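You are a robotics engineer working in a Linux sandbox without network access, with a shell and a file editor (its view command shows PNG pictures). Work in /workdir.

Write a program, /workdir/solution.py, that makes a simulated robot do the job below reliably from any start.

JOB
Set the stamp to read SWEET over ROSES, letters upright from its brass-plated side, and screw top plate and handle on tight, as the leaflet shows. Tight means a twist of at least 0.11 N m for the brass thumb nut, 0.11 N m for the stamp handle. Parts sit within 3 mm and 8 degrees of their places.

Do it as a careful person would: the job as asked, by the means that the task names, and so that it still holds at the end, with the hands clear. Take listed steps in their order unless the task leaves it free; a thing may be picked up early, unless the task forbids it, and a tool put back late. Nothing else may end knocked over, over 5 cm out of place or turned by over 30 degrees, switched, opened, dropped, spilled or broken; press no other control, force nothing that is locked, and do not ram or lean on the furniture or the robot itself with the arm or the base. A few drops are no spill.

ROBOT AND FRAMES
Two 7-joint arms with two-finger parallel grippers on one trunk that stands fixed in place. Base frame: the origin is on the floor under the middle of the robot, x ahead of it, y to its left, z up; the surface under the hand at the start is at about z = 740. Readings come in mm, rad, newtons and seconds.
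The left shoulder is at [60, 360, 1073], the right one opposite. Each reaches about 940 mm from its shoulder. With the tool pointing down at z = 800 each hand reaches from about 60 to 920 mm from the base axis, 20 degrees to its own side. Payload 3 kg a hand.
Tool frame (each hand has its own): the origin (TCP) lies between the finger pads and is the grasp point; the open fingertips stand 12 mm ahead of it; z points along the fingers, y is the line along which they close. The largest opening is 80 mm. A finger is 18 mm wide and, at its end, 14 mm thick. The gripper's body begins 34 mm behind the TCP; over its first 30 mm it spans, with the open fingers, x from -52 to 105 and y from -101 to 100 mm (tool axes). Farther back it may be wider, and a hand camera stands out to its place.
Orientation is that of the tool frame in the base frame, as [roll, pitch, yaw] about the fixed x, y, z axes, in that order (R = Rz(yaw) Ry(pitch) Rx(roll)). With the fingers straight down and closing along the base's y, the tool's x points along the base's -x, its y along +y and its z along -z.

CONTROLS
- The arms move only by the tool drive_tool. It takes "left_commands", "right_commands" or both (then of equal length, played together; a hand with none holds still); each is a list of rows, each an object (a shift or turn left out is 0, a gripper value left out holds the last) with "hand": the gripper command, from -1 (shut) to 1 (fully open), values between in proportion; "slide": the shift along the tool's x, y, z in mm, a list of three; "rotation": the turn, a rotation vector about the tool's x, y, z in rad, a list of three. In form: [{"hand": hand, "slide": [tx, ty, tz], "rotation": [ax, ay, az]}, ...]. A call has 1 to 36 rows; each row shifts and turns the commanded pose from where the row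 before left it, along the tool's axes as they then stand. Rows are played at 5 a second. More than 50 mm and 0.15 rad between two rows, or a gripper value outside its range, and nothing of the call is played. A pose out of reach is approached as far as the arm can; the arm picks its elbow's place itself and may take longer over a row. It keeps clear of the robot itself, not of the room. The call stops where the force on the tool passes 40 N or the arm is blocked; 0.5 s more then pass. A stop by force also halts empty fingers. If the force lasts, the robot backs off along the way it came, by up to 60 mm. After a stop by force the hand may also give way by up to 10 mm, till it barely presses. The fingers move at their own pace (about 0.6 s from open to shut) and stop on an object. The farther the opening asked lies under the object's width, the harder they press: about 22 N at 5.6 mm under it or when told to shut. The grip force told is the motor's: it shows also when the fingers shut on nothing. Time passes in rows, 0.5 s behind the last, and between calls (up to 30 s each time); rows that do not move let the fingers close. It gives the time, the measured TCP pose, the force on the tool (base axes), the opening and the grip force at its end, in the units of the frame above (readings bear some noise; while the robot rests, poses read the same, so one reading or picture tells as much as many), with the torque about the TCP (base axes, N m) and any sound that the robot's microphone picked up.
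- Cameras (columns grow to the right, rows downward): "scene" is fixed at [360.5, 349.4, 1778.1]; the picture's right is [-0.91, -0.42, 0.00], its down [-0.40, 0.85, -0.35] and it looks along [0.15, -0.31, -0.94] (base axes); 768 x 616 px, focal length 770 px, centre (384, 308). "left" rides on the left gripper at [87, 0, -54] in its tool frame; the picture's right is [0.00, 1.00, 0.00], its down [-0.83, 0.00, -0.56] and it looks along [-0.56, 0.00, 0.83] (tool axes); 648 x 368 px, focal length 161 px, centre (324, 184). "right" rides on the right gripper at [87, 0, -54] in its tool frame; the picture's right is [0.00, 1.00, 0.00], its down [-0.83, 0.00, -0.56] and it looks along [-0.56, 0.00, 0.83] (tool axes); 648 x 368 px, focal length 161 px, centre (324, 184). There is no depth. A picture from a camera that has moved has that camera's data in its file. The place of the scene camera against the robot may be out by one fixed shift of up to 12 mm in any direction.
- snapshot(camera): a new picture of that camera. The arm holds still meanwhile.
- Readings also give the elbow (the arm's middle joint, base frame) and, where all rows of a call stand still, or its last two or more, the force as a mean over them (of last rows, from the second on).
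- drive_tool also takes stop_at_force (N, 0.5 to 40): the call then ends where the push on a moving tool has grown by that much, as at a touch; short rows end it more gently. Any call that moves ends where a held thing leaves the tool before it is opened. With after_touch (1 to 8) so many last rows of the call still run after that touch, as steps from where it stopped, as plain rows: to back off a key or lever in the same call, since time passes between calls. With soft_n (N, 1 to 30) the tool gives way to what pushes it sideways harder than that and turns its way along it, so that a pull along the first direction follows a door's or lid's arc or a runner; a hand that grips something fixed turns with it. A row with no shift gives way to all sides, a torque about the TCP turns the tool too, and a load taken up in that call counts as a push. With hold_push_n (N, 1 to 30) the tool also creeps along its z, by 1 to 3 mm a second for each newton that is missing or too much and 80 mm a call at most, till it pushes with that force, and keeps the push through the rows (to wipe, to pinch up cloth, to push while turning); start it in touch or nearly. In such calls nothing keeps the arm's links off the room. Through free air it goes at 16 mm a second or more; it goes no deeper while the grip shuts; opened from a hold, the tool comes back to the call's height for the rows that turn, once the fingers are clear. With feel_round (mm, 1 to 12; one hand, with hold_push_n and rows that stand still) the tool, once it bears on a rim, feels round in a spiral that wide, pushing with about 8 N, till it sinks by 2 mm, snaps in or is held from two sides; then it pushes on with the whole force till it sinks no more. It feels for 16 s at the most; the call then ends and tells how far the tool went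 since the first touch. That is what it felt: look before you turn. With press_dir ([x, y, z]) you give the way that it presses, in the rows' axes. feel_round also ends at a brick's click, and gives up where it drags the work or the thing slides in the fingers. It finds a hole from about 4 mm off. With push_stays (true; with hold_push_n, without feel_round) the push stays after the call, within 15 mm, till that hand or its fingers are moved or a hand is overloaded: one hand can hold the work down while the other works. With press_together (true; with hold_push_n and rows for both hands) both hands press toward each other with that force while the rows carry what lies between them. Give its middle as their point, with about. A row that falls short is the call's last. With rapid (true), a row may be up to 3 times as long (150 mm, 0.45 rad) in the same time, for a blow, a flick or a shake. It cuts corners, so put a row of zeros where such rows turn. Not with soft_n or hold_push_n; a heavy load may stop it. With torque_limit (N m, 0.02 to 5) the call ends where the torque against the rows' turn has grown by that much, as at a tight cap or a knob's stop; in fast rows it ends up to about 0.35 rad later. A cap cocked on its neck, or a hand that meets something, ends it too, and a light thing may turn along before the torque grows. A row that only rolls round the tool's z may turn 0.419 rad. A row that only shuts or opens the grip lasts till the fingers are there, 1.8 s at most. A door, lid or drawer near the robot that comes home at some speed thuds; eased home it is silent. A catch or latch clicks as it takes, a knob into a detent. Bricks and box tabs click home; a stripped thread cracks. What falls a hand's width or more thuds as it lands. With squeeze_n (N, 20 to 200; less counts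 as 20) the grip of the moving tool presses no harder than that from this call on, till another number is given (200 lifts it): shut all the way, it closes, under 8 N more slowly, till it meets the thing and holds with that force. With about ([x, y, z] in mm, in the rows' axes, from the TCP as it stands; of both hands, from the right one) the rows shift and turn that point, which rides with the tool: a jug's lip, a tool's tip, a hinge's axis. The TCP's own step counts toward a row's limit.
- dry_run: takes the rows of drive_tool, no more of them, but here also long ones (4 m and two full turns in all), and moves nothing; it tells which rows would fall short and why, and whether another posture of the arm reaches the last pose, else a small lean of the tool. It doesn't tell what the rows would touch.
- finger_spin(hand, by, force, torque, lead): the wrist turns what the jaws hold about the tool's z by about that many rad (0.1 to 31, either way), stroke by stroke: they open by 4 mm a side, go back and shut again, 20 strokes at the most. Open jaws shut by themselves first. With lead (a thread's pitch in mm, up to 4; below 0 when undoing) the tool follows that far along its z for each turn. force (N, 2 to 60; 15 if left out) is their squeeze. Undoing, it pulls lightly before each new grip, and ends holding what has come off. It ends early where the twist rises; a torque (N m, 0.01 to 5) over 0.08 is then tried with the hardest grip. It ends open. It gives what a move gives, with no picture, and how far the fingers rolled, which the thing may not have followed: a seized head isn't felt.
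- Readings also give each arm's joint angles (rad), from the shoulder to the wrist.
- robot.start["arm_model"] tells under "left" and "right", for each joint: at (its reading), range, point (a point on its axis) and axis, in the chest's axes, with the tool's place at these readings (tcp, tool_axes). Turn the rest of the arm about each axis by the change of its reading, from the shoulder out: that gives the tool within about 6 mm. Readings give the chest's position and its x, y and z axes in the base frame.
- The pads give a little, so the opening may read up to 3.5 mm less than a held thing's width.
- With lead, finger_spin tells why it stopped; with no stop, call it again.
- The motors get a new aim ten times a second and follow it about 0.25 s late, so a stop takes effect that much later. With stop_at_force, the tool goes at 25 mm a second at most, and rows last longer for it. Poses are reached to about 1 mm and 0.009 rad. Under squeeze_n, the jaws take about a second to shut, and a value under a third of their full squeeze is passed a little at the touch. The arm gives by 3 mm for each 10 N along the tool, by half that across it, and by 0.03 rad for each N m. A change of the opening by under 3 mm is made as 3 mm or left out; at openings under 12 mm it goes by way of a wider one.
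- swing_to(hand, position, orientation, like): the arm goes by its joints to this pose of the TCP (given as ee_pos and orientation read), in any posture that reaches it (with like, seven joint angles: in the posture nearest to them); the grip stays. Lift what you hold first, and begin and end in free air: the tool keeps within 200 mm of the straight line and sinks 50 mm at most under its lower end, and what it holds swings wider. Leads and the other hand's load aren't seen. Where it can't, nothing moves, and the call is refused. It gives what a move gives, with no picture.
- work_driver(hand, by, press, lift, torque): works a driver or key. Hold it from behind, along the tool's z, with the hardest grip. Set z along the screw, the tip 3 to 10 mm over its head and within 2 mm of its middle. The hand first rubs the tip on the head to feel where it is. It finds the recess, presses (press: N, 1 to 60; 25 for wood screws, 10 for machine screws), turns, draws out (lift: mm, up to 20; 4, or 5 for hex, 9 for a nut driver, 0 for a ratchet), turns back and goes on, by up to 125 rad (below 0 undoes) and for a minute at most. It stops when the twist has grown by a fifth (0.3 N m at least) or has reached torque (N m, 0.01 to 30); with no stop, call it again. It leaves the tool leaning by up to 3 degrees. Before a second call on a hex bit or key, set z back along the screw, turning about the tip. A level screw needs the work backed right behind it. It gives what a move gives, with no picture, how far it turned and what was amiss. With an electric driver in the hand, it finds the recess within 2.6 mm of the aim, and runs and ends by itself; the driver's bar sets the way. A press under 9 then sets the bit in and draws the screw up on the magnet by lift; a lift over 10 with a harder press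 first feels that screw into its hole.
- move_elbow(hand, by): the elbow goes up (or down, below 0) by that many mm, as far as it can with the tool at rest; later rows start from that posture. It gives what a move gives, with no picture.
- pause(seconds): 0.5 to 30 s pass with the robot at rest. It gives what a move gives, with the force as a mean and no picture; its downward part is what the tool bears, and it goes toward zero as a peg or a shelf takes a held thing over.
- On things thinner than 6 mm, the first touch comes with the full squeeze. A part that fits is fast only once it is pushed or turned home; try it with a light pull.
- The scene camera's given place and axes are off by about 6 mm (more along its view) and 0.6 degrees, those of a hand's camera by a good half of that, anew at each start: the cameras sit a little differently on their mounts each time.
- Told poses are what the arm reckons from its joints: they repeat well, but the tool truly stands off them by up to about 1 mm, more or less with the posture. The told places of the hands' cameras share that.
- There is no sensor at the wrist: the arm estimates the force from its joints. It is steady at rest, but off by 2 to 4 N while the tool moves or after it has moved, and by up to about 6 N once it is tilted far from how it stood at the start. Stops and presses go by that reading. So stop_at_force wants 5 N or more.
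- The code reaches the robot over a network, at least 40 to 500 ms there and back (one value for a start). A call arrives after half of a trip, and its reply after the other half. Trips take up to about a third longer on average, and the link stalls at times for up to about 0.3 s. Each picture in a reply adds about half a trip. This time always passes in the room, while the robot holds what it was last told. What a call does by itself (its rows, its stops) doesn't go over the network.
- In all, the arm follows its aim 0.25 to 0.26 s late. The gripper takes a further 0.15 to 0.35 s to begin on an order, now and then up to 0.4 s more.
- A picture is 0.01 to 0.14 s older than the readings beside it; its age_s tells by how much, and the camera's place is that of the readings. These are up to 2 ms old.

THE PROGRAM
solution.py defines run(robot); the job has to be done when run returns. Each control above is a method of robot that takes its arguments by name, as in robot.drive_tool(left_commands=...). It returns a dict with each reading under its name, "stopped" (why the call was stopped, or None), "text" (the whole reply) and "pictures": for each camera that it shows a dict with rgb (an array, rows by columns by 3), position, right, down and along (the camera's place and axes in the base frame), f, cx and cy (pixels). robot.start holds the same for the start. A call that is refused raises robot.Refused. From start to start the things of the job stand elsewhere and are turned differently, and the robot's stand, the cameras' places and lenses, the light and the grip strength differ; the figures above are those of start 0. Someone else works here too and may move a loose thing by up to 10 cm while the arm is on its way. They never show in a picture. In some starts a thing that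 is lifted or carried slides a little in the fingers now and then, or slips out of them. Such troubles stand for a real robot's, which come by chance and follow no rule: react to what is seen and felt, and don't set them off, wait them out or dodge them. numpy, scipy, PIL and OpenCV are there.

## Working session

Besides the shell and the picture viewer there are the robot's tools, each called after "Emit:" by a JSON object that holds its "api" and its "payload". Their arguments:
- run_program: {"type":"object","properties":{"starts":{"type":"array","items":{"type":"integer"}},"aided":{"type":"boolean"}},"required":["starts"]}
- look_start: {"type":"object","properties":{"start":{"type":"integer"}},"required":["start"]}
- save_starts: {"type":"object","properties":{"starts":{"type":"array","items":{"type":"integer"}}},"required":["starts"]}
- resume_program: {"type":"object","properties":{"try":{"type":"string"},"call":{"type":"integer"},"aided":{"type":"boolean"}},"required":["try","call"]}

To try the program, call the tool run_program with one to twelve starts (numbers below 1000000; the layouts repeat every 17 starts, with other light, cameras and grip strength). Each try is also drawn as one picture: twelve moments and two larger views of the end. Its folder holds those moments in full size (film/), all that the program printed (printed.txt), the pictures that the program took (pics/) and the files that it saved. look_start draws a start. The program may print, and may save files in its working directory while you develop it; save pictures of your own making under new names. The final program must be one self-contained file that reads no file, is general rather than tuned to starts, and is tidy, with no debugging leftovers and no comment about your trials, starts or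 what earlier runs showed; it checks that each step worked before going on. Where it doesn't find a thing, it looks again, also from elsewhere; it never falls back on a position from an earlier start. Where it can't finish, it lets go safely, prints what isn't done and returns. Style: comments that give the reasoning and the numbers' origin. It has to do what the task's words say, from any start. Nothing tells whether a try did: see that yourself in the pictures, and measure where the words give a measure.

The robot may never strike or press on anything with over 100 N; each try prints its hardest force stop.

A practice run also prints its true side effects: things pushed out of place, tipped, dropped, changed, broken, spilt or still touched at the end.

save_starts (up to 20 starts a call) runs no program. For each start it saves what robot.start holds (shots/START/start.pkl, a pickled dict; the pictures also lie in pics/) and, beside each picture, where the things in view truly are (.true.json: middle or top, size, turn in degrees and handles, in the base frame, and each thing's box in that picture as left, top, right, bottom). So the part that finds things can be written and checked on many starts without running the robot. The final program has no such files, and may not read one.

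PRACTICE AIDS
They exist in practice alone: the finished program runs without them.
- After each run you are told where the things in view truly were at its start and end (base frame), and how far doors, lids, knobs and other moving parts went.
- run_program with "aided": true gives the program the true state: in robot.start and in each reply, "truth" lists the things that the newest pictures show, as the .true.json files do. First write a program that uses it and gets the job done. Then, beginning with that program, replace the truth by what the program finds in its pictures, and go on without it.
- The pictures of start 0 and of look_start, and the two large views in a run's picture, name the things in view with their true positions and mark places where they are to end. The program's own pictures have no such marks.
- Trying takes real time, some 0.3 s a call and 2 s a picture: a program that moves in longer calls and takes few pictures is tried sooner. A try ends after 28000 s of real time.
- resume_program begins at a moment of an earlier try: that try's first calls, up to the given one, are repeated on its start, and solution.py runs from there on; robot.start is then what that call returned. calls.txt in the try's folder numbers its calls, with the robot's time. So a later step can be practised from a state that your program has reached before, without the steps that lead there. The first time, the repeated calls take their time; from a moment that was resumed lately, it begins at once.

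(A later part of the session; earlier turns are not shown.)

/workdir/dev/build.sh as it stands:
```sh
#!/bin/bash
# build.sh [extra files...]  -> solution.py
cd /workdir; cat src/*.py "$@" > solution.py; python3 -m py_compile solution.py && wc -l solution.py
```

```bash
cd /workdir && cat src/g_job.py
```

```text
# --------------------------------------------------------------------------------------
# The job
# --------------------------------------------------------------------------------------
@dataclass
class Step:
    name: str
    kind: Kind
    seat: np.ndarray        # the part's pose in the holder's frame
    letter: str = None


PLATE_TOP = POST_TOP + PLATE_THICK
# The leaflet's order. A letter reads toward the holder's -y when seen from the brass plate.
STEPS = ([Step(f"letter {k % 5 + 1} of {WORDS[k // 5]}", LETTER,
               flat_pose(*POCKETS[k], DECK_TOP - HEAD_FOOT, -np.pi / 2), letter)
          for k, letter in enumerate("".join(WORDS))]
         + [Step("the top plate", PLATE, flat_pose(0, 0, POST_TOP, 0)),
            Step("the left thumb nut", NUT, flat_pose(0, STUD_Y, PLATE_TOP, 0)),
            Step("the right thumb nut", NUT, flat_pose(0, -STUD_Y, PLATE_TOP, 0)),
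            Step("the handle", HANDLE, flat_pose(0, 0, PLATE_TOP, 0))])

@dataclass
class Fit:
    """How a part meets its seat. Heights count from where it is home."""
    aparts: tuple           # how far it is off the middle; up to the first it goes in
    heights: tuple          # and how high it then comes to bear
    entered: float          # under this height it is surely in
    lowest: float           # it is lowered no farther


# A block's narrower rubber goes 3 mm into a pocket that its stem still misses. The fingers
# can't follow it down between the letters. Nuts and handle ride up their hollow's chamfer.
FITS = {LETTER.name: Fit((0.45, 0.5, 1.45, 1.55), (0.0, 13.0, 13.0, 15.8), 11.0, 8.5),
        PLATE.name: Fit((0.7, 0.9), (0.0, 13.0), 6.0, -3.0),
        NUT.name: Fit((0.8, 2.2), (5.2, 7.7), 6.4, 0.0),
        HANDLE.name: Fit((0.8, 2.2), (5.2, 8.0), 7.2, 0.0)}
TWISTS = {NUT.name: 0.165, HANDLE.name: 0.22}    # well over the 0.11 asked: the reading is coarse
PITCH = 0.8                                     # of the M5 studs
SEATED = 2.5            # a touch is good to 1.6 mm; what isn't in its seat stands 4 mm or more higher

LOOKOUTS = ((560, 220, 1000, 0.2), (700, 350, 1050, 0.2), (450, 120, 1050, 0.0))    # x, y, z, lean
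# Each arm's views of its half of the kit: x, y, z, yaw, lean. The first six cover the
# table; the turned and leaning ones tell the camera's place on the hand from the kit's.
TOUR = ((-200, 290, 160, 0, 0), (-200, 90, 160, 0, 0), (-60, 90, 160, 0, 0), (50, 90, 160, 0, 0),
        (50, 290, 160, 0, 0), (-60, 290, 160, 0, 0), (-10, 187, 110, 1.4, 0),
        (-40, 187, 110, 0, 0.4), (0, 187, 110, 0, -0.4), (-10, 187, 110, -1.4, 0), (0, 20, 125, 0, 0))
UNFOLDED = 530.0        # with the TCP so far from the shoulder, the upper arm leans forward
# Further views when something has gone wrong: a part may have rolled far, or be hidden.
WIDE_TOUR = ((-320, 50, 160, 0, 0), (-320, 260, 160, 0, 0), (-220, 440, 160, 0, 0),
             (0, 440, 160, 0, 0), (20, 150, 130, -0.8, -0.3), (-120, 60, 130, 0.8, 0))
HOVER = 50.0            # over a grip: the camera sees the part clear of the fingers


class Job:
    def __init__(self, robot):
        readings = dict(robot.start)
        self.arms = [Arm(robot, name, readings) for name in ("left", "right")]
        self.kit = None
        self.holder = np.eye(4)         # its pose in the kit's frame
        self.leaflet, self.heaps = [], np.zeros((0, 3))
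        self.loose, self.done = [], []
        self.placed = None              # once this step's part is in: the arm, and its pose there
        self.misses = []                # places where a close look did not bear the survey out
        self.mishaps = 0

    # ---- What is where -----------------------------------------------------------------
    def seat(self, step):
        return self.kit @ self.holder @ step.seat

    def fitted_boxes(self, but=None):
        return [box for step in self.done if step.kind is not but
                for box in Part(step.kind, self.seat(step)).boxes()]

    def relief(self, without=None):
        boxes = [box.moved(self.kit) for box in [BOARD] + FIXTURES] + self.fitted_boxes() + self.leaflet
        boxes += [box for part in self.loose if part is not without for box in part.boxes()]
        return Relief(self.kit[2, 3], boxes, self.heaps)

    def approach(self, arms, point):
        """The arm and its pose that put the shut fingers on a point most easily."""
        relief = self.relief()
        return min(((arm, grip_pose(point, point[2], yaw, 0)) for arm, yaw in product(arms, ALL_ROUND)),
                   key=lambda option: effort(option[0], relief, shifted(option[1], 20 * UP), 0))

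    def forget(self, part):
        self.loose = [other for other in self.loose if other is not part]

    def look_out(self):
        for x, y, z, lean in LOOKOUTS:
            for arm in self.arms:
                arm.move(tool_pose((x, arm.side * y, z), 0, lean))
            kit = find_kit([arm.look() for arm in self.arms])
            if kit is not None:
                self.kit = at_height(kit, TABLE_Z)
                return
        raise Mishap("the project board was not found")

    def level(self, arm):
        """Touch the nearer rack's top, so that the arm knows its height over the kit."""
        for y in (187, 232, 142):       # somewhere else, should something lie there
            height = self.touch(*self.approach([arm], carry(self.kit, (-25, arm.side * y, RACK_TOP))), 40, 20)
            if height is not None and abs(height) < 6:
                arm.zero = height
                return
        self.kit = None
        raise Mishap("the rack was not met where it was seen")

    def tour(self, arm):
        """Pictures of the arm's half of the table."""
        if arm.zero is None:
            self.level(arm)
        stations, relief, views = list(TOUR), self.relief(), []
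        if self.mishaps:        # from other places each time
            stations += list(WIDE_TOUR + np.random.default_rng(self.mishaps).uniform(
                -1, 1, (len(WIDE_TOUR), 5)) * (30, 30, 0, 0.5, 0))
        for x, y, z, yaw, lean in stations:
            place = carry(self.kit, (x, arm.side * y, z))
            pose = tool_pose(place, arm.heading(place) + arm.side * yaw if yaw else 0, lean)
            for shift in sorted(range(-150, 300, 10), key=abs):
                near = shifted(pose, shift * unit((arm.shoulder - place) * (1, 1, 0)))
                if arm.strain(near) + relief.cramp(carry(near, hand_points(80))) < 1.5:
                    self.travel(arm, near, 80)
                    views.append(arm.look())
                    break
        return views

    def calibrated_views(self):
        """Both arms' tours, brought to agree on where the kit is."""
        tours, kits = [self.tour(arm) for arm in self.arms], []
        for arm, views in zip(self.arms, tours):
            arm.mount, kit, share = calibrate(views, self.kit)
            kits.append(kit)
            if share < 0.6:
                self.kit = None
                raise Mishap("the board is not where it was")
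        self.kit = shifted(kits[0], (kits[1] - kits[0])[:3, 3] / 2)
        for views, kit in zip(tours, kits):
            for view in views:
                view.correct(self.kit @ inv(kit))
        return tours[0] + tours[1]

    def survey(self):
        """Find all that lies about."""
        views = self.calibrated_views()
        self.leaflet, self.heaps = find_surroundings(views, self.kit)
        fitted = [Part(step.kind, self.seat(step)) for step in self.done]
        for view in views:
            weigh_colours(view, self.kit, self.fitted_boxes(), self.leaflet)
        for part in fitted:
            explain(views, part)
        shelves = [shelf.moved(self.kit) for shelf in SHELVES]
        shelves += [part.boxes()[0] for part in fitted + self.loose if part.kind is PLATE]
        self.loose = [part for part in find_parts(views, shelves)
                      if all(np.linalg.norm(part.middle - other.middle) > 8 for other in fitted)]
        if all(part.kind is not PLATE for part in fitted):
            self.loose += filter(None, [find_plate(views, self.kit, (-60, 0), 225, 200)])

    def screens(self):
        """What hides things from the cameras; the plate is clear."""
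        return [box.moved(self.kit) for box in [DECK] + POSTS] + self.fitted_boxes(but=PLATE)

    def measure_holder(self, view, hiding=()):
        """Bring the kit's and the holder's frames up to date."""
        screens = self.screens() + list(hiding)
        kit = sight_kit(view, self.kit, screens)
        if kit is None:
            raise Mishap("the board is not where it was")
        self.kit, self.holder = kit, inv(kit) @ sight_holder(view, kit, len(self.done), screens)

    # ---- Moving ------------------------------------------------------------------------
    def high(self, pose):
        return at_height(pose, max(pose[2, 3], self.kit[2, 3] + TRAVEL))

    def cross(self, arm, goal, opening=None):
        """Rise, go over everything to the place above goal, and come down to it."""
        points = hand_points(round(arm.opening if opening is None else opening))
        if arm.grip:
            points = np.vstack([points] + [box.surface(5) for box in Part(arm.grip.kind, arm.grip.hold).boxes()])
        relief = self.relief()
        if arm.tool[2, 3] < self.high(arm.tool)[2, 3] - 2:
            arm.move(self.high(arm.tool), step=25)
        # The shoulder flips, if at all, where the upper arm passes the upright. Near
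        # that place it takes only a small swing to undo it.
        out = (goal[:3, 3] - arm.shoulder) * (1, 1, 0)
        upright = arm.shoulder + unit(out) * min(np.linalg.norm(out), UNFOLDED)
        upright = at_height(tool_pose(upright, tool_angles(goal)[0]), self.kit[2, 3] + 190)
        for _ in range(2):
            if arm.flipped or (arm.joints[1] < 0 and np.linalg.norm(out) > UNFOLDED):
                arm.move(*route(arm, relief, arm.tool, upright, points), opening=opening)
                if arm.flipped:
                    arm.swing(upright)
            arm.move(*route(arm, relief, arm.tool, self.high(goal), points), opening=opening)
            if not arm.flipped:
                break
        if goal[2, 3] < self.high(goal)[2, 3] - 2:
            arm.move(goal, step=25)

    def park(self, arm):
        rest = tool_pose((570, arm.side * 550, 940))        # out of the other arm's way
        if np.linalg.norm((arm.tool - rest)[:3, 3]) > 10:
            try:
                self.cross(arm, rest)
            except Mishap:
                arm.retreat(rest)

    def travel(self, arm, goal, opening=None):
        self.park(self.arms[arm is self.arms[0]])
        self.cross(arm, goal, opening)

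    def touch(self, arm, tool, above, below):
        """How far over this pose the shut fingers meet something; None if they don't."""
        self.travel(arm, shifted(tool, above * UP), 0)
        height = (arm.tool - tool)[2, 3] if arm.feel(shifted(tool, -below * UP)) else None
        arm.move(shifted(tool, (above + max(height or 0, 0)) * UP), step=15)
        return height

    # ---- Picking up and putting down ---------------------------------------------------
    def choose(self, step, shifts):
        """The part to take for a step, how to take it, and whether that is to its seat."""
        parts = ([part for part in self.loose if part.kind is step.kind and part.letter == step.letter]
                 or [part for part in self.loose if part.kind is step.kind and part.letter is None])
        if not parts:
            raise Mishap("its part was not found")
        # Of like parts, one that has fallen on the holder goes first, a doubtful one last.
        ranks = [sum(np.linalg.norm(part.middle - miss) < 15 for miss in self.misses)
                 - 1.5 * (CRADLE.moved(self.kit).top(part.middle) > 0) for part in parts]
        parts = [part for part, rank in zip(parts, ranks) if rank == min(ranks)]
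        reliefs = [self.relief(part) for part in parts]
        options = [(plan_seating(self.arms, relief, part, self.seat(step)), part)
                   for part, relief in zip(parts, reliefs)]
        seating, part = min(options, key=lambda option: option[0].cost)
        if seating.cost > 4 + 2 * shifts:       # awkward: a second grip from an open place is safer
            options = [(plan_shifting(self.arms, relief, part, self.kit), part)
                       for part, relief in zip(parts, reliefs)]
            shifting, other = min(options, key=lambda option: option[0].cost)
            if shifting.cost < seating.cost:
                return other, shifting, False
        if seating.cost == np.inf:
            raise Mishap("its part is out of reach")
        return part, seating, True

    def lookouts_over(self, part, plan, opening):
        """Poses from which to look at a part closely; the last is over its grip."""
        arm, tool, relief = plan.arm, plan.grip.tool, self.relief(part)
        yaw, lean = tool_angles(tool)

        def drawback(hover):
            aslant = max(0.0, 0.65 - steepness(carry(hover, CAMERA), part))
            return (effort(arm, relief, hover, opening) + 25 * aslant
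                    + 3 * abs(tool_angles(hover)[1]) + (hover - tool)[2, 3] / 40)

        poses = []
        if part.kind is NUT and self.mishaps:       # it may have fallen over: look from all sides
            around = [tool_pose(part.middle + (HOVER + 10) * UP, yaw + turn) @ make_pose((30, 0, 0))
                      for turn in QUARTERS[1:]]
            poses = [pose for pose in around if effort(arm, relief, pose, opening) < 4]
        leans = {np.clip(lean, -limit, limit) for limit in (0.25, 0.4, 1.2)}
        return poses + [min((tool_pose(tool[:3, 3] + height * UP, yaw, other)
                             for height in (HOVER, HOVER + 20, HOVER + 45) for other in leans), key=drawback)]

    def confirm(self, part, plan, slack):
        """Look at a part closely. If it is about where it was, fit the grip to it."""
        arm, tool, opening, views = plan.arm, plan.grip.tool, max(plan.grip.opening, 46), []
        for pose in self.lookouts_over(part, plan, opening):
            self.travel(arm, pose, opening)
            views.append(arm.look())
            sight_kit(views[-1], self.kit, self.screens())
            weigh_colours(views[-1], self.kit, self.fitted_boxes(), self.leaflet)
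        found = recognise(views, self.kit, part)
        if found is None:
            self.misses.append(part.middle)
            raise Mishap(f"the {part.kind.name} is not where it was")
        change, (yaw, lean) = found.pose @ inv(part.pose), tool_angles(tool)
        same = (np.linalg.norm(found.middle - part.middle) < 2.5 * slack and found.letter == part.letter
                and np.abs(change - np.eye(4))[:3, :3].max() < 0.15 * slack)
        part.pose, part.letter = found.pose, found.letter
        plan.grip.tool = tool_pose(carry(change, tool[:3, 3]) - views[-1].lifted * UP, yaw + yaw_of(change), lean)
        return same

    def pick(self, part, plan):
        """Grip the part and lift it."""
        arm, grip = plan.arm, plan.grip
        arm.move(shifted(grip.tool, HOVER * UP), opening=grip.opening)
        if arm.feel(grip.tool, 5, 8) and arm.tool[2, 3] > grip.tool[2, 3] + 3:
            arm.failures.append(grip.tool)
            raise Mishap(f"the fingers met something over the {part.kind.name}")
        arm.settle(grip.tool, 0.5, 2)
        arm.set_opening(0)
        if abs(arm.opening - (grip.width - 0.8)) > 1.6:     # the pads give by 0.8 mm
            arm.failures.append(grip.tool)
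            arm.set_opening(grip.opening)
            raise Mishap(f"the grip on the {part.kind.name} failed")
        # The fingers centre it along their line; across it, it stays where it was.
        grip.hold = shifted(grip.hold, (inv(arm.tool) @ grip.tool)[:3, 3] * (1, 0, 1))
        arm.grip = grip
        self.forget(part)

    def put_down(self, arm, release):
        grip = arm.grip
        self.travel(arm, shifted(release, 14 * UP))
        if not arm.feel(shifted(release, -8 * UP), 2):
            raise Mishap(f"the {grip.kind.name} met no ground")
        pose = arm.tool @ grip.hold
        arm.let_go(grip.opening)
        arm.move(shifted(arm.tool, 40 * UP), step=10)
        return pose

    def fetch(self, step):
        """Get the step's part into the fingers, upright and so that it can be seated."""
        shifts, slack = 0, 1.0
        for _ in range(24):
            part, plan, direct = self.choose(step, shifts)
            if not self.confirm(part, plan, slack):
                slack = min(slack + 0.5, 4.0)       # looks from two sides need not agree finely
                continue
            self.pick(part, plan)
            if direct:
                return plan
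            kind = part.kind
            down = Part(kind, self.put_down(plan.arm, plan.release), letter=part.letter)
            if kind is PLATE:
                down.pose = laid_down(self.kit, down.pose)
            else:       # it settles into the nearest of its ways to rest
                tilt, height = min(kind.rests, key=lambda rest: abs(rest[0] - down.tilt))
                yaw = np.arctan2(*down.pose[1::-1, 2]) if np.sin(tilt) > 0.1 else yaw_of(down.pose)
                level = lowest_point(kind, plan.release @ plan.grip.hold)
                down.pose = resting(kind, (*down.middle[:2], level + height), yaw, tilt)
            self.loose.append(down)
            shifts, slack = shifts + 1, 1.0
        raise Mishap("its part could not be got ready")

    # ---- Seating -----------------------------------------------------------------------
    def aim(self, step, plan):
        """Carry the part over its seat and measure both. Gives the tool's pose for home,
        and how far a block's face is seen off its place across the fingers."""
        arm, kind, hold = plan.arm, step.kind, plan.grip.hold
        turn = inv(self.seat(step)) @ plan.release @ hold       # the symmetry that was chosen
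        turn = flat_pose(0, 0, 0, yaw_of(turn) if kind is not LETTER else 0)
        self.travel(arm, self.high(plan.release))
        view, seen = arm.look(), None
        self.measure_holder(view, Part(kind, view.tool @ hold).boxes() * (kind is not PLATE))
        if kind is LETTER:
            face = match_face([view], [view.tool @ hold], 8, step.letter)
            seen = (inv(view.tool) @ face.pose - hold)[0, 3]
            if face.score < 0.45 or abs(seen) > 6:
                raise Mishap("the block has slid in the fingers")
        home = self.seat(step) @ turn @ inv(hold)
        return tool_pose(home[:3, 3] - view.lifted * UP, *tool_angles(home)), seen

    def insert(self, arm, kind, home, seen):
        """Lower the part until it enters. Where it comes to bear on a rim, lift it and try
        the likeliest place that is left; sliding it over the rim would drag the board along.

        The belief is over where the seat is and how far the part has sagged in the fingers.
        """
        fit, step = FITS[kind.name], 0.15
        places, sags = level_grid((0, 0, 0), 5, 5, step), np.arange(-2, 5.1, 0.25)[:, None, None]
        # To the slanting camera, a sag of 1 mm looks like a shift of 1.5 mm.
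        aside = 0 * sags if seen is None else seen - 1.5 * sags
        belief = ((bell(sags, 0.5) + 0.02) * bell(aside, 1.2)
                  * bell(np.linalg.norm(places + 0.7 * aside[..., None] * home[:3, 0], axis=-1), 0.6))
        start = fit.heights[-1] + 8
        for _ in range(20):
            chance = ndimage.gaussian_filter(belief.sum(0), 0.5 / step)     # the arm's own scatter
            goal = shifted(home, places[np.unravel_index(chance.argmax(), chance.shape)])
            arm.move(shifted(goal, start * UP), step=15)
            arm.settle(shifted(goal, start * UP))
            arm.feel(shifted(goal, fit.lowest * UP))
            *off, height = (arm.tool - home)[:3, 3]
            apart = np.linalg.norm(places[..., :2] - off, axis=-1)
            bearing = np.maximum(sags + np.interp(apart, fit.aparts, fit.heights), fit.lowest)
            belief *= ndimage.gaussian_filter(bell(height - bearing, 0.4), (0, 0.25 / step, 0.25 / step)) + 0.01
            if height < fit.entered or belief[:, apart < fit.aparts[0] + 0.3].sum() > 0.95 * belief.sum():
                return
            start = max(fit.heights[-1], height) + 2.5
            arm.move(at_height(arm.tool, home[2, 3] + start))
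        raise Mishap(f"the {kind.name} did not enter")

    def release(self, arm, home):
        """The fingers don't fit between the letters: a block drops the last bit by itself."""
        if arm.grip.kind is LETTER:
            arm.move(at_height(arm.tool, home[2, 3] + 10.5))
        arm.let_go(arm.grip.width + 12)

    def gap(self, step):
        """Press lightly on the placed part's top; returns how far it is over its seat."""
        (arm, home), top = self.placed, carry(self.seat(step), UP * step.kind.height)
        tool = grip_pose(top, top[2], *tool_angles(home))
        arm.move(at_height(arm.tool, max(arm.tool[2, 3], tool[2, 3] + 18)), step=15)    # before the fingers shut
        return self.touch(arm, tool, 18, 7)

    def screw(self, step):
        """Spin the part down its stud until it has twice taken the twist and sinks no more."""
        (arm, home), kind, seat = self.placed, step.kind, self.seat(step)
        twist, opening, stops, last = TWISTS[kind.name], kind.width + 16, 0, np.inf
        # The fingertips stay 1.5 mm higher than they first took it, well clear of the plate.
        around = grip_pose(seat[:3, 3], seat[2, 3] + kind.height - kind.grip_depth + 1.5, *tool_angles(home))
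        reached = arm.grip is not None and arm.spin(2 * np.pi, PITCH, twist, opening)     # to catch the thread
        for _ in range(12):
            gap = self.gap(step)
            if gap is None or not -SEATED < gap < 10:
                self.placed = None
                raise Mishap(f"the {kind.name} is not on its stud")
            sank = last - gap > PITCH / 2
            stops = reached + (0 if sank else stops)
            if stops >= 2 and gap < SEATED:
                return
            if not sank and not reached:        # the fingers slip round it before that twist
                twist = max(twist - 0.02, 0.13)
            arm.set_opening(opening)
            arm.feel(around, 4, 8)
            turn = np.clip(2 * np.pi * (gap / PITCH + 1), 2 * np.pi, 31)
            reached, last = arm.spin(turn, PITCH / 8, twist, opening), gap
        raise Mishap(f"the {kind.name} did not get tight")

    def verify(self, step):
        """Feel that the part is down on its seat, and read a letter once more."""
        arm, gap = self.placed[0], self.gap(step)
        seated = gap is not None and abs(gap) < SEATED
        if seated and step.kind is LETTER:
            arm.move(self.high(arm.tool), step=15, opening=40)
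            view = arm.look()
            self.measure_holder(view, Part(LETTER, self.seat(step)).boxes())
            seated = match_face([view], [self.seat(step)], 3, step.letter).score > 0.6
        if not seated:
            self.placed = None
            raise Mishap(f"{step.name} is not seated")

    def notice_placed(self, step):
        """A mishap may have left the step's part in its place all the same."""
        seat = self.seat(step)
        for part in self.loose:
            off = inv(seat) @ part.pose
            if (part.kind is step.kind and part.letter == step.letter and part.tilt < 0.2
                    and np.linalg.norm(off[:2, 3]) < 3 and abs(off[2, 3]) < 7
                    and (part.kind is not LETTER or abs(yaw_of(off)) < 0.2)):
                self.forget(part)
                self.placed = self.approach(self.arms, carry(seat, UP * step.kind.height))

    def do(self, step):
        self.notice_placed(step)
        if self.placed is None:
            plan = self.fetch(step)
            home, seen = self.aim(step, plan)
            self.insert(plan.arm, step.kind, home, seen)
            self.placed = (plan.arm, home)
            if step.kind.name not in TWISTS:
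                self.release(plan.arm, home)
        if step.kind.name in TWISTS:
            self.screw(step)
        else:
            self.verify(step)
        self.placed = None
        self.done.append(step)

    # ---- The whole ---------------------------------------------------------------------
    def free_hands(self):
        """After a mishap: put back what is still held, and raise the hands."""
        for arm in self.arms:
            if arm.grip:
                try:
                    self.put_down(arm, arm.grip.tool)
                except Mishap as mishap:
                    print(f"Putting the part back: {mishap}.")
            arm.let_go(min(max(arm.opening + 10, 36), 80))

    def work(self):
        while len(self.done) < len(STEPS) and self.mishaps < 24:
            try:
                if self.mishaps:
                    self.free_hands()
                if self.kit is None:
                    self.look_out()
                self.survey()
                for step in STEPS[len(self.done):]:
                    self.do(step)
            except Mishap as mishap:
                print(f"At {STEPS[len(self.done)].name}: {mishap}.")
                self.mishaps += 1

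    def finish(self):
        try:
            self.free_hands()
            for arm in self.arms if self.kit is not None else ():
                self.park(arm)
        except Mishap as mishap:
            print(f"Clearing the hands: {mishap}.")
        left = [step.name for step in STEPS[len(self.done):]]
        print("Not done: " + ", ".join(left) + "." if left else "The stamp is set and screwed tight.")


def run(robot):
    job = Job(robot)
    job.work()
    job.finish()
```

```bash
cd /workdir && cat dev/hooks.py dev/x_slip.py dev/lib.py dev/sub.py dev/res.py dev/cutlog.py dev/falls.sh; ls dev dev/cases; df -h . | tail -1; du -sh runs
```

```text
# ---- development hooks ----
import pickle as _pickle, traceback as _tb, time as _time
np.set_printoptions(suppress=True, precision=2, linewidth=200)
_LOG = []
_TR = open("trace.txt", "w")
_N = [0]
_STATE = {}
def _p(*a):
    print(f"[{_N[0]:3d} {_STATE.get('clock', 0):6.1f}]", *a, file=_TR, flush=True)
_look0 = Arm.look
def _look(self):
    view = _look0(self)
    reply = _STATE['reply']; picture = reply["pictures"][self.name]
    meta = {k: v for k, v in picture.items() if k != "rgb"}; meta['position'] = self.levelled(meta['position'])
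    _LOG.append(dict(arm=self.name, meta=meta, png=cv2.imencode(".png", picture["rgb"])[1], tool=self.tool, opening=self.opening,
                     mount=np.array(self.mount), truth=reply.get("truth"), clock=self.readings["clock"], call=_N[0],
                     who=[f.name for f in _tb.extract_stack()[-8:-1]], joints=self.readings[self.name + "_joint angles"]))
    return view
Arm.look = _look
class _Robot:
    def __init__(s, r): s._r = r; s.start = r.start; s.Refused = r.Refused
    def __getattr__(s, n):
        f = getattr(s._r, n)
        def g(**kw):
            _N[0] += 1
            out = _STATE['reply'] = f(**kw)
            _STATE['clock'] = out.get('clock', _STATE.get('clock', 0))
            extra = [l for l in out['text'].split('\n') if l and not l.startswith(('left', 'right', 'chest', 'clock', 'stopped', 'stops so far'))] if n != 'snapshot' else []
            h = kw.get('hand') or ('left' if 'left_commands' in kw else 'right')
            if n in ('finger_spin', 'move_elbow') or n != 'snapshot' and out[h + '_elbow'][2] < 1100: extra.append(f"ELBOW {out[h + '_elbow']}")
            if n in ('finger_spin', 'swing_to') or extra or (out.get('stopped') and 'as much as was asked' not in out['stopped']):
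                _p('     *', n, h, out.get('stopped'), extra, out[h + '_ee_pos'], out[h + '_width'], out[h + '_joint angles'][:3] if n == 'swing_to' else '')
            return out
        return g
def _truth(point):
    T = [t for t in (_LOG[-1]['truth'] or []) if 'centre' in t and t['name'] not in ('stamp holder', 'stamp project board')]
    if not T: return ''
    t = min(T, key=lambda t: np.linalg.norm(np.subtract(t['centre'], point)))
    return f"T:{t['name'][-5:]} {np.subtract(t['centre'], point)} tilt {t.get('tilt')}"
def _ang(t): return np.array(tool_angles(t))
def _wrap(owner, name, after=None, before=None):
    f = owner[name] if isinstance(owner, dict) else getattr(owner, name)
    def g(*a, **k):
        if before: before(*a, **k)
        try:
            out = f(*a, **k)
        except Mishap as e:
            if not getattr(e, 'told', 0): _p('!!! MISHAP in', name, e); e.told = 1
            raise
        if after: after(out, *a, **k)
        return out
    if isinstance(owner, dict): owner[name] = g
    else: setattr(owner, name, g)
def _caller(): return [f.name for f in _tb.extract_stack() if f.name not in ('g', '<lambda>', '_caller', '_feel', '_face', '_outl')][-1]
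G = globals()
_wrap(Job, 'survey', lambda o, j: _p('survey', j.kit[:3, 3], [(p.letter or p.kind.name[:5]) + ('' if p.tilt < .05 else f'~{p.tilt:.1f}') + str(np.round(p.middle[:2]).astype(int)) for p in j.loose], [a.mount[:3] for a in j.arms]))
def _save(j, s):
    _p('== ', s.name, s.letter or '')
    _STATE.setdefault('jobs', {})[_N[0]] = dict(kit=j.kit, holder=j.holder, leaflet=[(b.low, b.high, b.pose) for b in j.leaflet], heaps=j.heaps,
        loose=[(p.kind.name, p.pose, p.letter) for p in j.loose], done=len(j.done), mounts=[a.mount for a in j.arms], zeros=[a.zero for a in j.arms])
_wrap(Job, 'do', before=_save)
_wrap(Job, 'choose', lambda o, j, s, n: _p('  plan', 'seat' if o[2] else 'SHIFT', o[0].letter, np.round(o[0].middle), f'tilt {o[0].tilt:.1f}', o[1].arm.name, f'cost {o[1].cost:.1f}', _ang(o[1].grip.tool), '>', _ang(o[1].release), np.round(o[1].release[:2, 3]), o[1].grip.width, o[1].grip.opening))
_wrap(G, 'recognise', lambda o, v, k, p: _p(f'  recog #{len(_LOG) - 1}', None if o is None else (o.letter, round(o.score, 2), o.middle - p.middle, round(o.tilt, 1), round(np.degrees(np.arctan2(*o.pose[1::-1, 2])))), len(v), f'dz {v[-1].lifted:.2f}', _truth((o or p).middle)))
_wrap(Job, 'pick', lambda o, j, p, pl: _p('  picked w', pl.arm.opening, 'miss', (inv(pl.arm.tool) @ pl.grip.tool)[:3, 3]))
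_wrap(Job, 'measure_holder', lambda o, j, v, p=(): _p(f'  holder #{len(_LOG) - 1}', j.kit[:2, 3], f'{yaw_of(j.kit) * 1000:.1f}', j.holder[:2, 3], f'{yaw_of(j.holder) * 1000:.1f}', f'dz {v.tool[2, 3] - _LOG[-1]["tool"][2, 3]:.2f}'))
def _face(o, v, poses, *a):
    if _caller() in ('aim', 'verify'): _p('  face', _caller(), round(o.score, 2), 'tool-frame shift', v[0].tool[:3, :3].T @ (o.pose - poses[0])[:3, 3], _truth(o.middle))
_wrap(G, 'match_face', _face)
def _outl(o, v, kind, poses, *a):
    if _caller() in ('aim', 'verify'): _p('  outline', _caller(), round(o[0].score, 2), (o[0].pose - poses[0])[:3, 3], _truth(o[0].middle))
_wrap(G, 'match_outline', _outl)
_wrap(Job, 'insert', before=lambda j, a, k, h, s: _STATE.update(home=h))
def _feel(o, arm, goal, *a, **k):
    if _caller() == 'insert': _p('    peck', (goal - _STATE['home'])[:2, 3], '->', (arm.tool - _STATE['home'])[:3, 3], o, arm.readings[arm.name + '_contact_force'])
    elif _caller() == 'touch': pass
    elif o: _p('    touch in', _caller(), (arm.tool - goal)[:3, 3], arm.readings[arm.name + '_contact_force'])
_wrap(Arm, 'feel', _feel)
_wrap(Job, 'touch', lambda o, j, a, *r: _p('    gap', a.name, o and round(o, 2)))
for _n in ('put_down', 'aim', 'screw', 'verify', 'confirm', 'cross'): _wrap(Job, _n)
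_run = job if "job" in globals() else run
def run(robot):
    try:
        _run(_Robot(robot))
    finally:
        _pickle.dump(_LOG, open("log.pkl", "wb")); _pickle.dump(_STATE.get('jobs'), open("jobs.pkl", "wb"))

# ---- experiment: let parts fall along their way, to exercise the recovery ----
_CH = {'block': [0.15, 3], 'top plate': [0.6, 2], 'thumb nut': [0.7, 4], 'handle': [0.6, 2]}
_pick1 = Job.pick
def _pick(j, part, plan):
    _pick1(j, part, plan)
    rng = _STATE.setdefault('rng', np.random.default_rng(int(abs(j.arms[0].mount[0]) * 1e4)))
    ch = _CH[part.kind.name]
    if ch[1] <= 0 or rng.random() > ch[0]: return
    ch[1] -= 1
    arm = plan.arm
    poses = arm.between(arm.tool, j.high(arm.tool), 25)
    poses += arm.between(poses[-1], j.high(plan.release), 25)
    k = int(rng.integers(2, min(len(poses), 30) + 1))
    arm.grip = None
    rows, last = [], arm.tool
    for pose in (poses + [poses[-1]] * 4)[:k + 3]:
        st, last = inv(last) @ pose, pose
        rows.append({"slide": st[:3, 3].tolist(), "rotation": Rotation.from_matrix(st[:3, :3]).as_rotvec().tolist()})
    rows[k - 1]["hand"] = min((plan.grip.width + 10) / 40 - 1, 1)
    arm.call("drive_tool", **{arm.name + "_commands": rows})
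    _p('!!! LET FALL', part.kind.name, 'at row', k, 'of', len(poses), arm.tool[:3, 3])
    raise Mishap("(let fall)")
Job.pick = _pick
import builtins as _b
def print(*a, **k):
    if 'file' in k or '(let fall)' not in a[0]: _b.print(*a, **k)
_p0 = _p
def _survey_truth(o, j):
    T = {}
    for r in _LOG[-34:]:
        for t in r['truth'] or []:
            if 'tilt' in t and t['name'][-5:] in ('block', 'b nut', 'andle', 'plate'): T[t['name'][-5:], tuple(np.round(np.array(t['centre']) / 4))] = t
    known = [p.middle for p in j.loose] + [Part(s.kind, j.seat(s)).middle for s in j.done]
    odd = []
    for t in T.values():
        d = [np.linalg.norm(t['centre'] - m) for m in known]; i = int(np.argmin(d)) if d else 0
        tilt = np.degrees(j.loose[i].tilt) if i < len(j.loose) else 0
        if not d or d[i] > 4 or abs(tilt - t['tilt']) > 12: odd.append(f"{t['name'][-5:]}~{t['tilt']}{np.round(carry(inv(j.kit), t['centre'])).astype(int)} e{min(d + [999]):.0f}")
    if odd: _p('  ODD', odd)
_wrap(Job, 'survey', _survey_truth)
import sys,pickle,time,os,glob,json
SRC=[f for f in sorted(glob.glob('/workdir/src/*.py'))]
exec(''.join(open(f).read() for f in SRC))
sys.path.insert(0,'/workdir/dev')
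from mont import mont
np.set_printoptions(suppress=True,precision=2,linewidth=170)
def load(run):
    if not os.path.exists(run): run=sorted(glob.glob(f'/workdir/runs/{run}'))[-1]
    out=[]
    for r in pickle.load(open(run+'/log.pkl','rb')):
        p=dict(r['meta']); p['rgb']=cv2.imdecode(r['png'],1)
        v=View(p,r['tool'],r['opening'],r['mount']); v.arm=r['arm']; v.truth=r['truth']; v.who=r['who']; v.clock=r['clock']; v.joints=r['joints']
        out.append(v)
    return out
def bgr(v): return np.ascontiguousarray(v.rgb[...,::-1])
def survey(run):
    V=load(run); out={}
    kit=find_kit(V[:2])
    for a in('left','right'):
        W=[v for v in V[2:] if v.arm==a]; S=W[:10]
        m,k,sh=calibrate(S,at_height(kit,TABLE_Z))
        for v in W: v.set_mount(m); v.kit=k; v.mount=m
        out[a]=(k,S,W[10:])
    T=[]
    for v in V:
        for t in v.truth or []:
            if not any(t['name']==o['name'] and np.linalg.norm(np.subtract(t['centre'],o['centre']))<4 for o in T): T.append(t)
    return out,T
def cached(run):
    f='/workdir/dev/cache_'+run+'.pkl'
    if not os.path.exists(f):
        o,T=survey(run); pickle.dump({a:(k,S[0].mount) for a,(k,S,C) in o.items()},open(f,'wb'))
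    c=pickle.load(open(f,'rb')); V=load(run); out={}
    for a,(k,m) in c.items():
        W=[v for v in V[2:] if v.arm==a]
        for v in W: v.set_mount(m); v.kit=k; v.mount=m
        out[a]=(k,W[:10],W[10:])
    T=[]
    for v in V:
        for t in v.truth or []:
            if not any(t['name']==o['name'] and np.linalg.norm(np.subtract(t['centre'],o['centre']))<4 for o in T): T.append(t)
    return out,T
def labelled(run):
    """truth at start with letters, from the longest listing"""
    V=load(run); best=None; T=[]
    import re
    s=int(run.split('start')[-1])%17
    from lay import truth
    lists=[json.load(open(f))['things'] for f in glob.glob(f'/workdir/shots/{s}/pics/*.true.json')]+[v.truth for v in V if v.truth]
    L=max(lists,key=lambda l:sum(t['name']=='letter block' for t in l))
    B=[t for t in L if t['name']=='letter block']; assert len(B)==10
    return [(np.array(t['centre']),l) for t,l in zip(B,'SWEETROSES')]
def show(v,parts,c,half=30,sc=6,ev=True):
    p=v.project(c); x0,y0=int(p[0])-half,int(p[1])-half
    im=window(v.rgb,np.array([x0,y0]),(2*half,2*half)).astype(float); im=np.clip(im*230/max(np.percentile(im,99),1),0,255).astype(np.uint8)
    im=cv2.resize(im[...,::-1],None,fx=sc,fy=sc,interpolation=cv2.INTER_CUBIC)
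    out=[im]
    if ev:
        e=window(v.evidence,np.array([x0,y0]),(2*half,2*half)); out.append(cv2.resize((e*127+127).astype(np.uint8),None,fx=sc,fy=sc,interpolation=cv2.INTER_NEAREST))
    for im in out:
      for part in parts:
        for pts,_ in part.kind.pieces:
            q=(v.project(carry(part.pose,pts))-(x0,y0)+.5)*sc-.5
            cv2.polylines(im,[cv2.convexHull(q.astype(np.int32))],True,(255,255,0),1)
    return np.vstack(out)
def tour_of(run,lo):
    V=load(run); out=[]
    hi=lo
    while hi<len(V) and 'tour' in V[hi].who and (hi==lo or not(V[hi].arm=='left' and V[hi-1].arm=='right')): hi+=1
    J=pickle.load(open(glob.glob(f'/workdir/runs/{run}')[0]+'/jobs.pkl','rb')); L=pickle.load(open(glob.glob(f'/workdir/runs/{run}')[0]+'/log.pkl','rb'))
    ks=[k for k in J if k>=L[hi-1]['call']]; j=J[min(ks) if ks else max(J)]
    for a,m in zip(('left','right'),j['mounts']):
        W=[v for v in V[lo:hi] if v.arm==a]
        for v in W: v.set_mount(m)
        out.append(W)
    j['leaflet']=[Box(*b) for b in j['leaflet']]
    T=[]
    for v in V[lo:hi]:
        for t in v.truth or []:
            if 'tilt' in t and not any(t['name']==o['name'] and np.linalg.norm(np.subtract(t['centre'],o['centre']))<4 for o in T): T.append(t)
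    return out,j,T
def last_tour(run):
    V=load(run); lo=max(i for i,v in enumerate(V) if 'tour' in v.who and v.arm=='left' and not('tour' in V[i-1].who and V[i-1].arm=='left'))
    (Lv,Rv),j,T=tour_of(run,lo); ex=V[lo+20:]
    for v in ex:
        v.set_mount(j['mounts'][v.arm=='right'])
        for t in v.truth or []:
            if 'tilt' in t and not any(t['name']==o['name'] and np.linalg.norm(np.subtract(t['centre'],o['centre']))<4 for o in T): T.append(t)
    return Lv,Rv,ex,j,[t for t in T if not t['name'].startswith(('stamp pro','stamp hol','stamp lea','floral'))]
NAME={'block':'block','thumb nut':'b nut','handle':'andle','top plate':'plate'}
def data(run):
    if run.startswith('019'):
        Lv,Rv,ex,j,T=last_tour(run); return Lv,Rv,j['kit'],j['leaflet'],STEPS[:j['done']],T
    if ':' in run:
        (Lv,Rv),j,T=tour_of(run.split(':')[0],int(run.split(':')[1])); return Lv,Rv,j['kit'],j['leaflet'],STEPS[:j['done']],[t for t in T if t['name'][-5:] in NAME.values()]
    o,T=cached(run); return o['left'][1],o['right'][1],o['right'][0],None,[],[t for t in T if t['name'][-5:] in NAME.values()]
def prepare(run):
    Lv,Rv,kit,lf,done,T=data(run); VV=Lv+Rv
    for W in (Lv,Rv):
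        m,k,sh=calibrate(W,kit)
        for v in W: v.correct(kit@inv(k))
    if lf is None: lf,_=find_surroundings(VV,kit)
    fitted=[Part(s.kind,kit@s.seat) for s in done]
    for v in VV: weigh_colours(v,kit,[b for p in fitted for b in p.boxes()],lf)
    for p in fitted: explain(VV,p)
    return VV,kit,fitted,T
KINDS={k.name:k for k in (LETTER,NUT,HANDLE,PLATE)}
def mkview(r,mount):
    p=dict(r['meta']); p['rgb']=cv2.imdecode(r['png'],1)
    v=View(p,r['tool'],r['opening'],mount); v.arm=r['arm']; v.truth=r['truth']; v.who=r['who']; v.call=r['call']; return v
def case(name):
    """tour views (prepared), later close views, kit, fitted parts, leaflet, truth, job"""
    L,ex,j=pickle.load(open(f'/workdir/dev/cases/{name}.pkl','rb')); kit=j['kit']; lf=[Box(*b) for b in j['leaflet']]
    VV,X=([mkview(r,j['mounts'][r['arm']=='right']) for r in l] for l in (L,ex))
    for a in('left','right'):
        W=[v for v in VV if v.arm==a]; m,k,sh=calibrate(W,kit)
        for v in W: v.correct(kit@inv(k))
    fitted=[Part(s.kind,kit@j['holder']@s.seat) for s in STEPS[:j['done']]]; T=[]
    for v in VV+X: weigh_colours(v,kit,[b for p in fitted for b in p.boxes()],lf)
    for p in fitted: explain(VV,p)
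    for v in VV:
        for t in v.truth or []:
            if 'tilt' in t and t['name'][-5:] in NAME.values() and not any(t['name']==o['name'] and np.linalg.norm(np.subtract(t['centre'],o['centre']))<4 for o in T): T.append(t)
    return VV,X,kit,fitted,lf,T,j
def patch(v,c,mm=90,size=340,ev=False,parts=()):
    p=v.project(c); half=int(np.clip(mm*v.focal/v.depth(c),20,170)); im=show(v,parts,c,half,size/2/half,ev); return cv2.resize(im,(size,size*(2 if ev else 1)))
def sheet(ims,cols,f='viz/a.png'):
    ims=list(ims); ims+=[ims[0]*0]*(-len(ims)%cols); cv2.imwrite(f,np.vstack([np.hstack(ims[i:i+cols]) for i in range(0,len(ims),cols)]))
def sub(f,a,b):
    s=open(f).read(); assert s.count(a)==1,(f,a,s.count(a)); open(f,'w').write(s.replace(a,b))
def cut(f,a,b,new):
    s=open(f).read(); assert s.count(a)==1,(f,a,s.count(a)); i=s.index(a); j=s.index(b,i+len(a)) if b else len(s); open(f,'w').write(s[:i]+new+s[j:])
A,B,C,D,E,F,G=('src/a_head.py','src/b_geom.py','src/c_view.py','src/d_parts.py','src/e_arm.py','src/f_plan.py','src/g_job.py'); H='dev/hooks.py'
# res.py RUN CALL : builds solution.py that resumes with the job state of the last step start <= CALL
import sys,pickle,base64,os
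run,call=sys.argv[1],int(sys.argv[2]); J=pickle.load(open(f'runs/{run}/jobs.pkl','rb')); k=max(c for c in J if c<=call)
open('/tmp/res.py','w').write(f'''
_J = _pickle.loads(__import__("base64").b64decode({base64.b64encode(pickle.dumps(J[k]))!r}))
_init0, _survey0 = Job.__init__, Job.survey
def _init(j, robot):
    _init0(j, robot); _N[0] = {k}
    j.kit, j.holder, j.heaps, j.leaflet = _J["kit"], _J["holder"], _J["heaps"], [Box(*b) for b in _J["leaflet"]]
    j.loose = [Part({{k.name: k for k in (LETTER, NUT, HANDLE, PLATE)}}[n], p, 1, l) for n, p, l in _J["loose"]]; j.done = STEPS[:_J["done"]]
    for a, m, z in zip(j.arms, _J["mounts"], _J["zeros"]): a.mount, a.zero = m, z
def _skip(j, *a): Job.survey = _survey0
Job.__init__, Job.survey = _init, _skip
_start0 = _Robot.__init__
def _start(s, r):
    _start0(s, r); s.start = dict(r.start)
    for h in ("left", "right"): s.start.update({{k: v for k, v in r.drive_tool(**{{h + "_commands": [{{}}]}}).items() if k.startswith(h)}})
_Robot.__init__ = _start
''')
os.system('dev/build.sh dev/hooks.py /tmp/res.py '+' '.join(sys.argv[3:])); print('resume at',k)
# cutlog.py RUN CALL NAME : stores the tour that ends at CALL (or the last one before it) with job state and truth
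exec(open('dev/lib.py').read())
def store(run,call,name=None):
    d=glob.glob(f'/workdir/runs/{run}')[0]; L=pickle.load(open(d+'/log.pkl','rb')); J=pickle.load(open(d+'/jobs.pkl','rb'))
    hi=max(i for i,r in enumerate(L) if r['call']<=call and 'tour' in r['who'])+1; lo=hi-1
    while 'tour' in L[lo-1]['who'] and not(L[lo]['arm']=='left' and L[lo-1]['arm']=='right'): lo-=1
    j=J[min(k for k in J if k>=L[hi-1]['call'])]; ex=[]
    for r in L[hi:]:
        if 'tour' in r['who']: break
        ex.append(r)
    os.makedirs('dev/cases',exist_ok=True); pickle.dump((L[lo:hi],ex[:12],j),open(f'dev/cases/{name or run+"_"+str(call)}.pkl','wb')); print(run,call,lo,hi,len(ex))
if __name__=='__main__':
    for a in sys.argv[1:]: store(a.split(':')[0],int(a.split(':')[1]))
#!/bin/bash
# falls.sh RUNGLOB : compact story of every fall
for d in /workdir/runs/$1; do echo "## $(basename $d)"; grep "LET FALL\|MISHAP\|ODD\|plan \|survey" $d/trace.txt | python3 -c "
import sys,re
out=[];on=0;n=0
for l in sys.stdin:
    c=l[1:].split()[0]
    if 'LET FALL' in l: out.append('\n'+c+' FALL '+l.split('FALL ')[1].split(' at')[0]+':'); on=1; n=0
    elif 'MISHAP' in l and 'let fall' not in l:
        m=l.split('MISHAP in ')[1].strip()
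        if 'slipped' in m: out.append('\n'+c+' SLIP '+m.split()[2]+':'); on=1; n=0
        elif n<${2:-6}: out.append('!'+c+' '+m.split(' ',1)[1][:34]+'!'); on=1; n+=1
    elif n>=${2:-6}: pass
    elif 'ODD' in l and on: out.append('ODD'+l.split('ODD')[1].strip().replace('\'','').replace('  ',' ')); n+=1
    elif 'plan' in l and on:
        m=re.search(r'plan (\w+) (\w+) .*?tilt (\S+) (\w+) cost (\S+)',l); s=f'{m[1]}~{m[3]}({m[5]})'
        if not out or out[-1]!=s: out.append(s)
        if m[1]=='seat': on=0
print(' '.join(out).strip())
"; done
dev:
base0.py
base1.py
build.sh
cache_011_start34.pkl
cache_011_start36.pkl
cache_011_start39.pkl
cache_011_start40.pkl
cache_011_start43.pkl
cache_011_start44.pkl
cache_012_start37.pkl
cache_012_start38.pkl
cache_012_start41.pkl
cache_012_start42.pkl
cache_012_start45.pkl
cache_012_start46.pkl
cache_012_start47.pkl
cache_012_start48.pkl
cache_012_start49.pkl
cache_012_start50.pkl
cal0.npy
cases
cutlog.py
d_parts_v1.py.bak
e1.py
e2.py
e3.py
e4.py
e5.py
e6.py
falls.sh
fit0.py
geo.py
hooks.py
lay.py
letters.pkl
lib.py
m1.py
m2.py
mont.py
p1.py
res.py
scene_011_start34.pkl
scene_011_start36.pkl
scene_011_start39.pkl
scene_011_start40.pkl
scene_011_start43.pkl
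scene_011_start44.pkl
sub.py
t1.py
t10.py
t11.py
t12.py
t13.py
t2.py
t3.py
t4.py
t5.py
t6.py
t7.py
t8.py
t9.py
v.py
x_drop.py
x_dry.py
x_slip.py
x_survey.py

dev/cases:
023_start68_714.pkl
023_start68_791.pkl
023_start70_590.pkl
023_start72_494.pkl
023_start72_574.pkl
023_start74_530.pkl
023_start78_445.pkl
023_start78_532.pkl
023_start81_667.pkl
023_start81_745.pkl
/dev/vda        252G  8.9G   73G  11% /
7.3G	runs
```

```bash
cd /workdir && dev/build.sh && grep -c "_pickle\|open(" solution.py; ls runs | tail -12
```

```text
1913 solution.py
0
022_start60
022_start61
022_start62
022_start63
023_start68
023_start70
023_start72
023_start74
023_start76
023_start78
023_start81
023_start83
```

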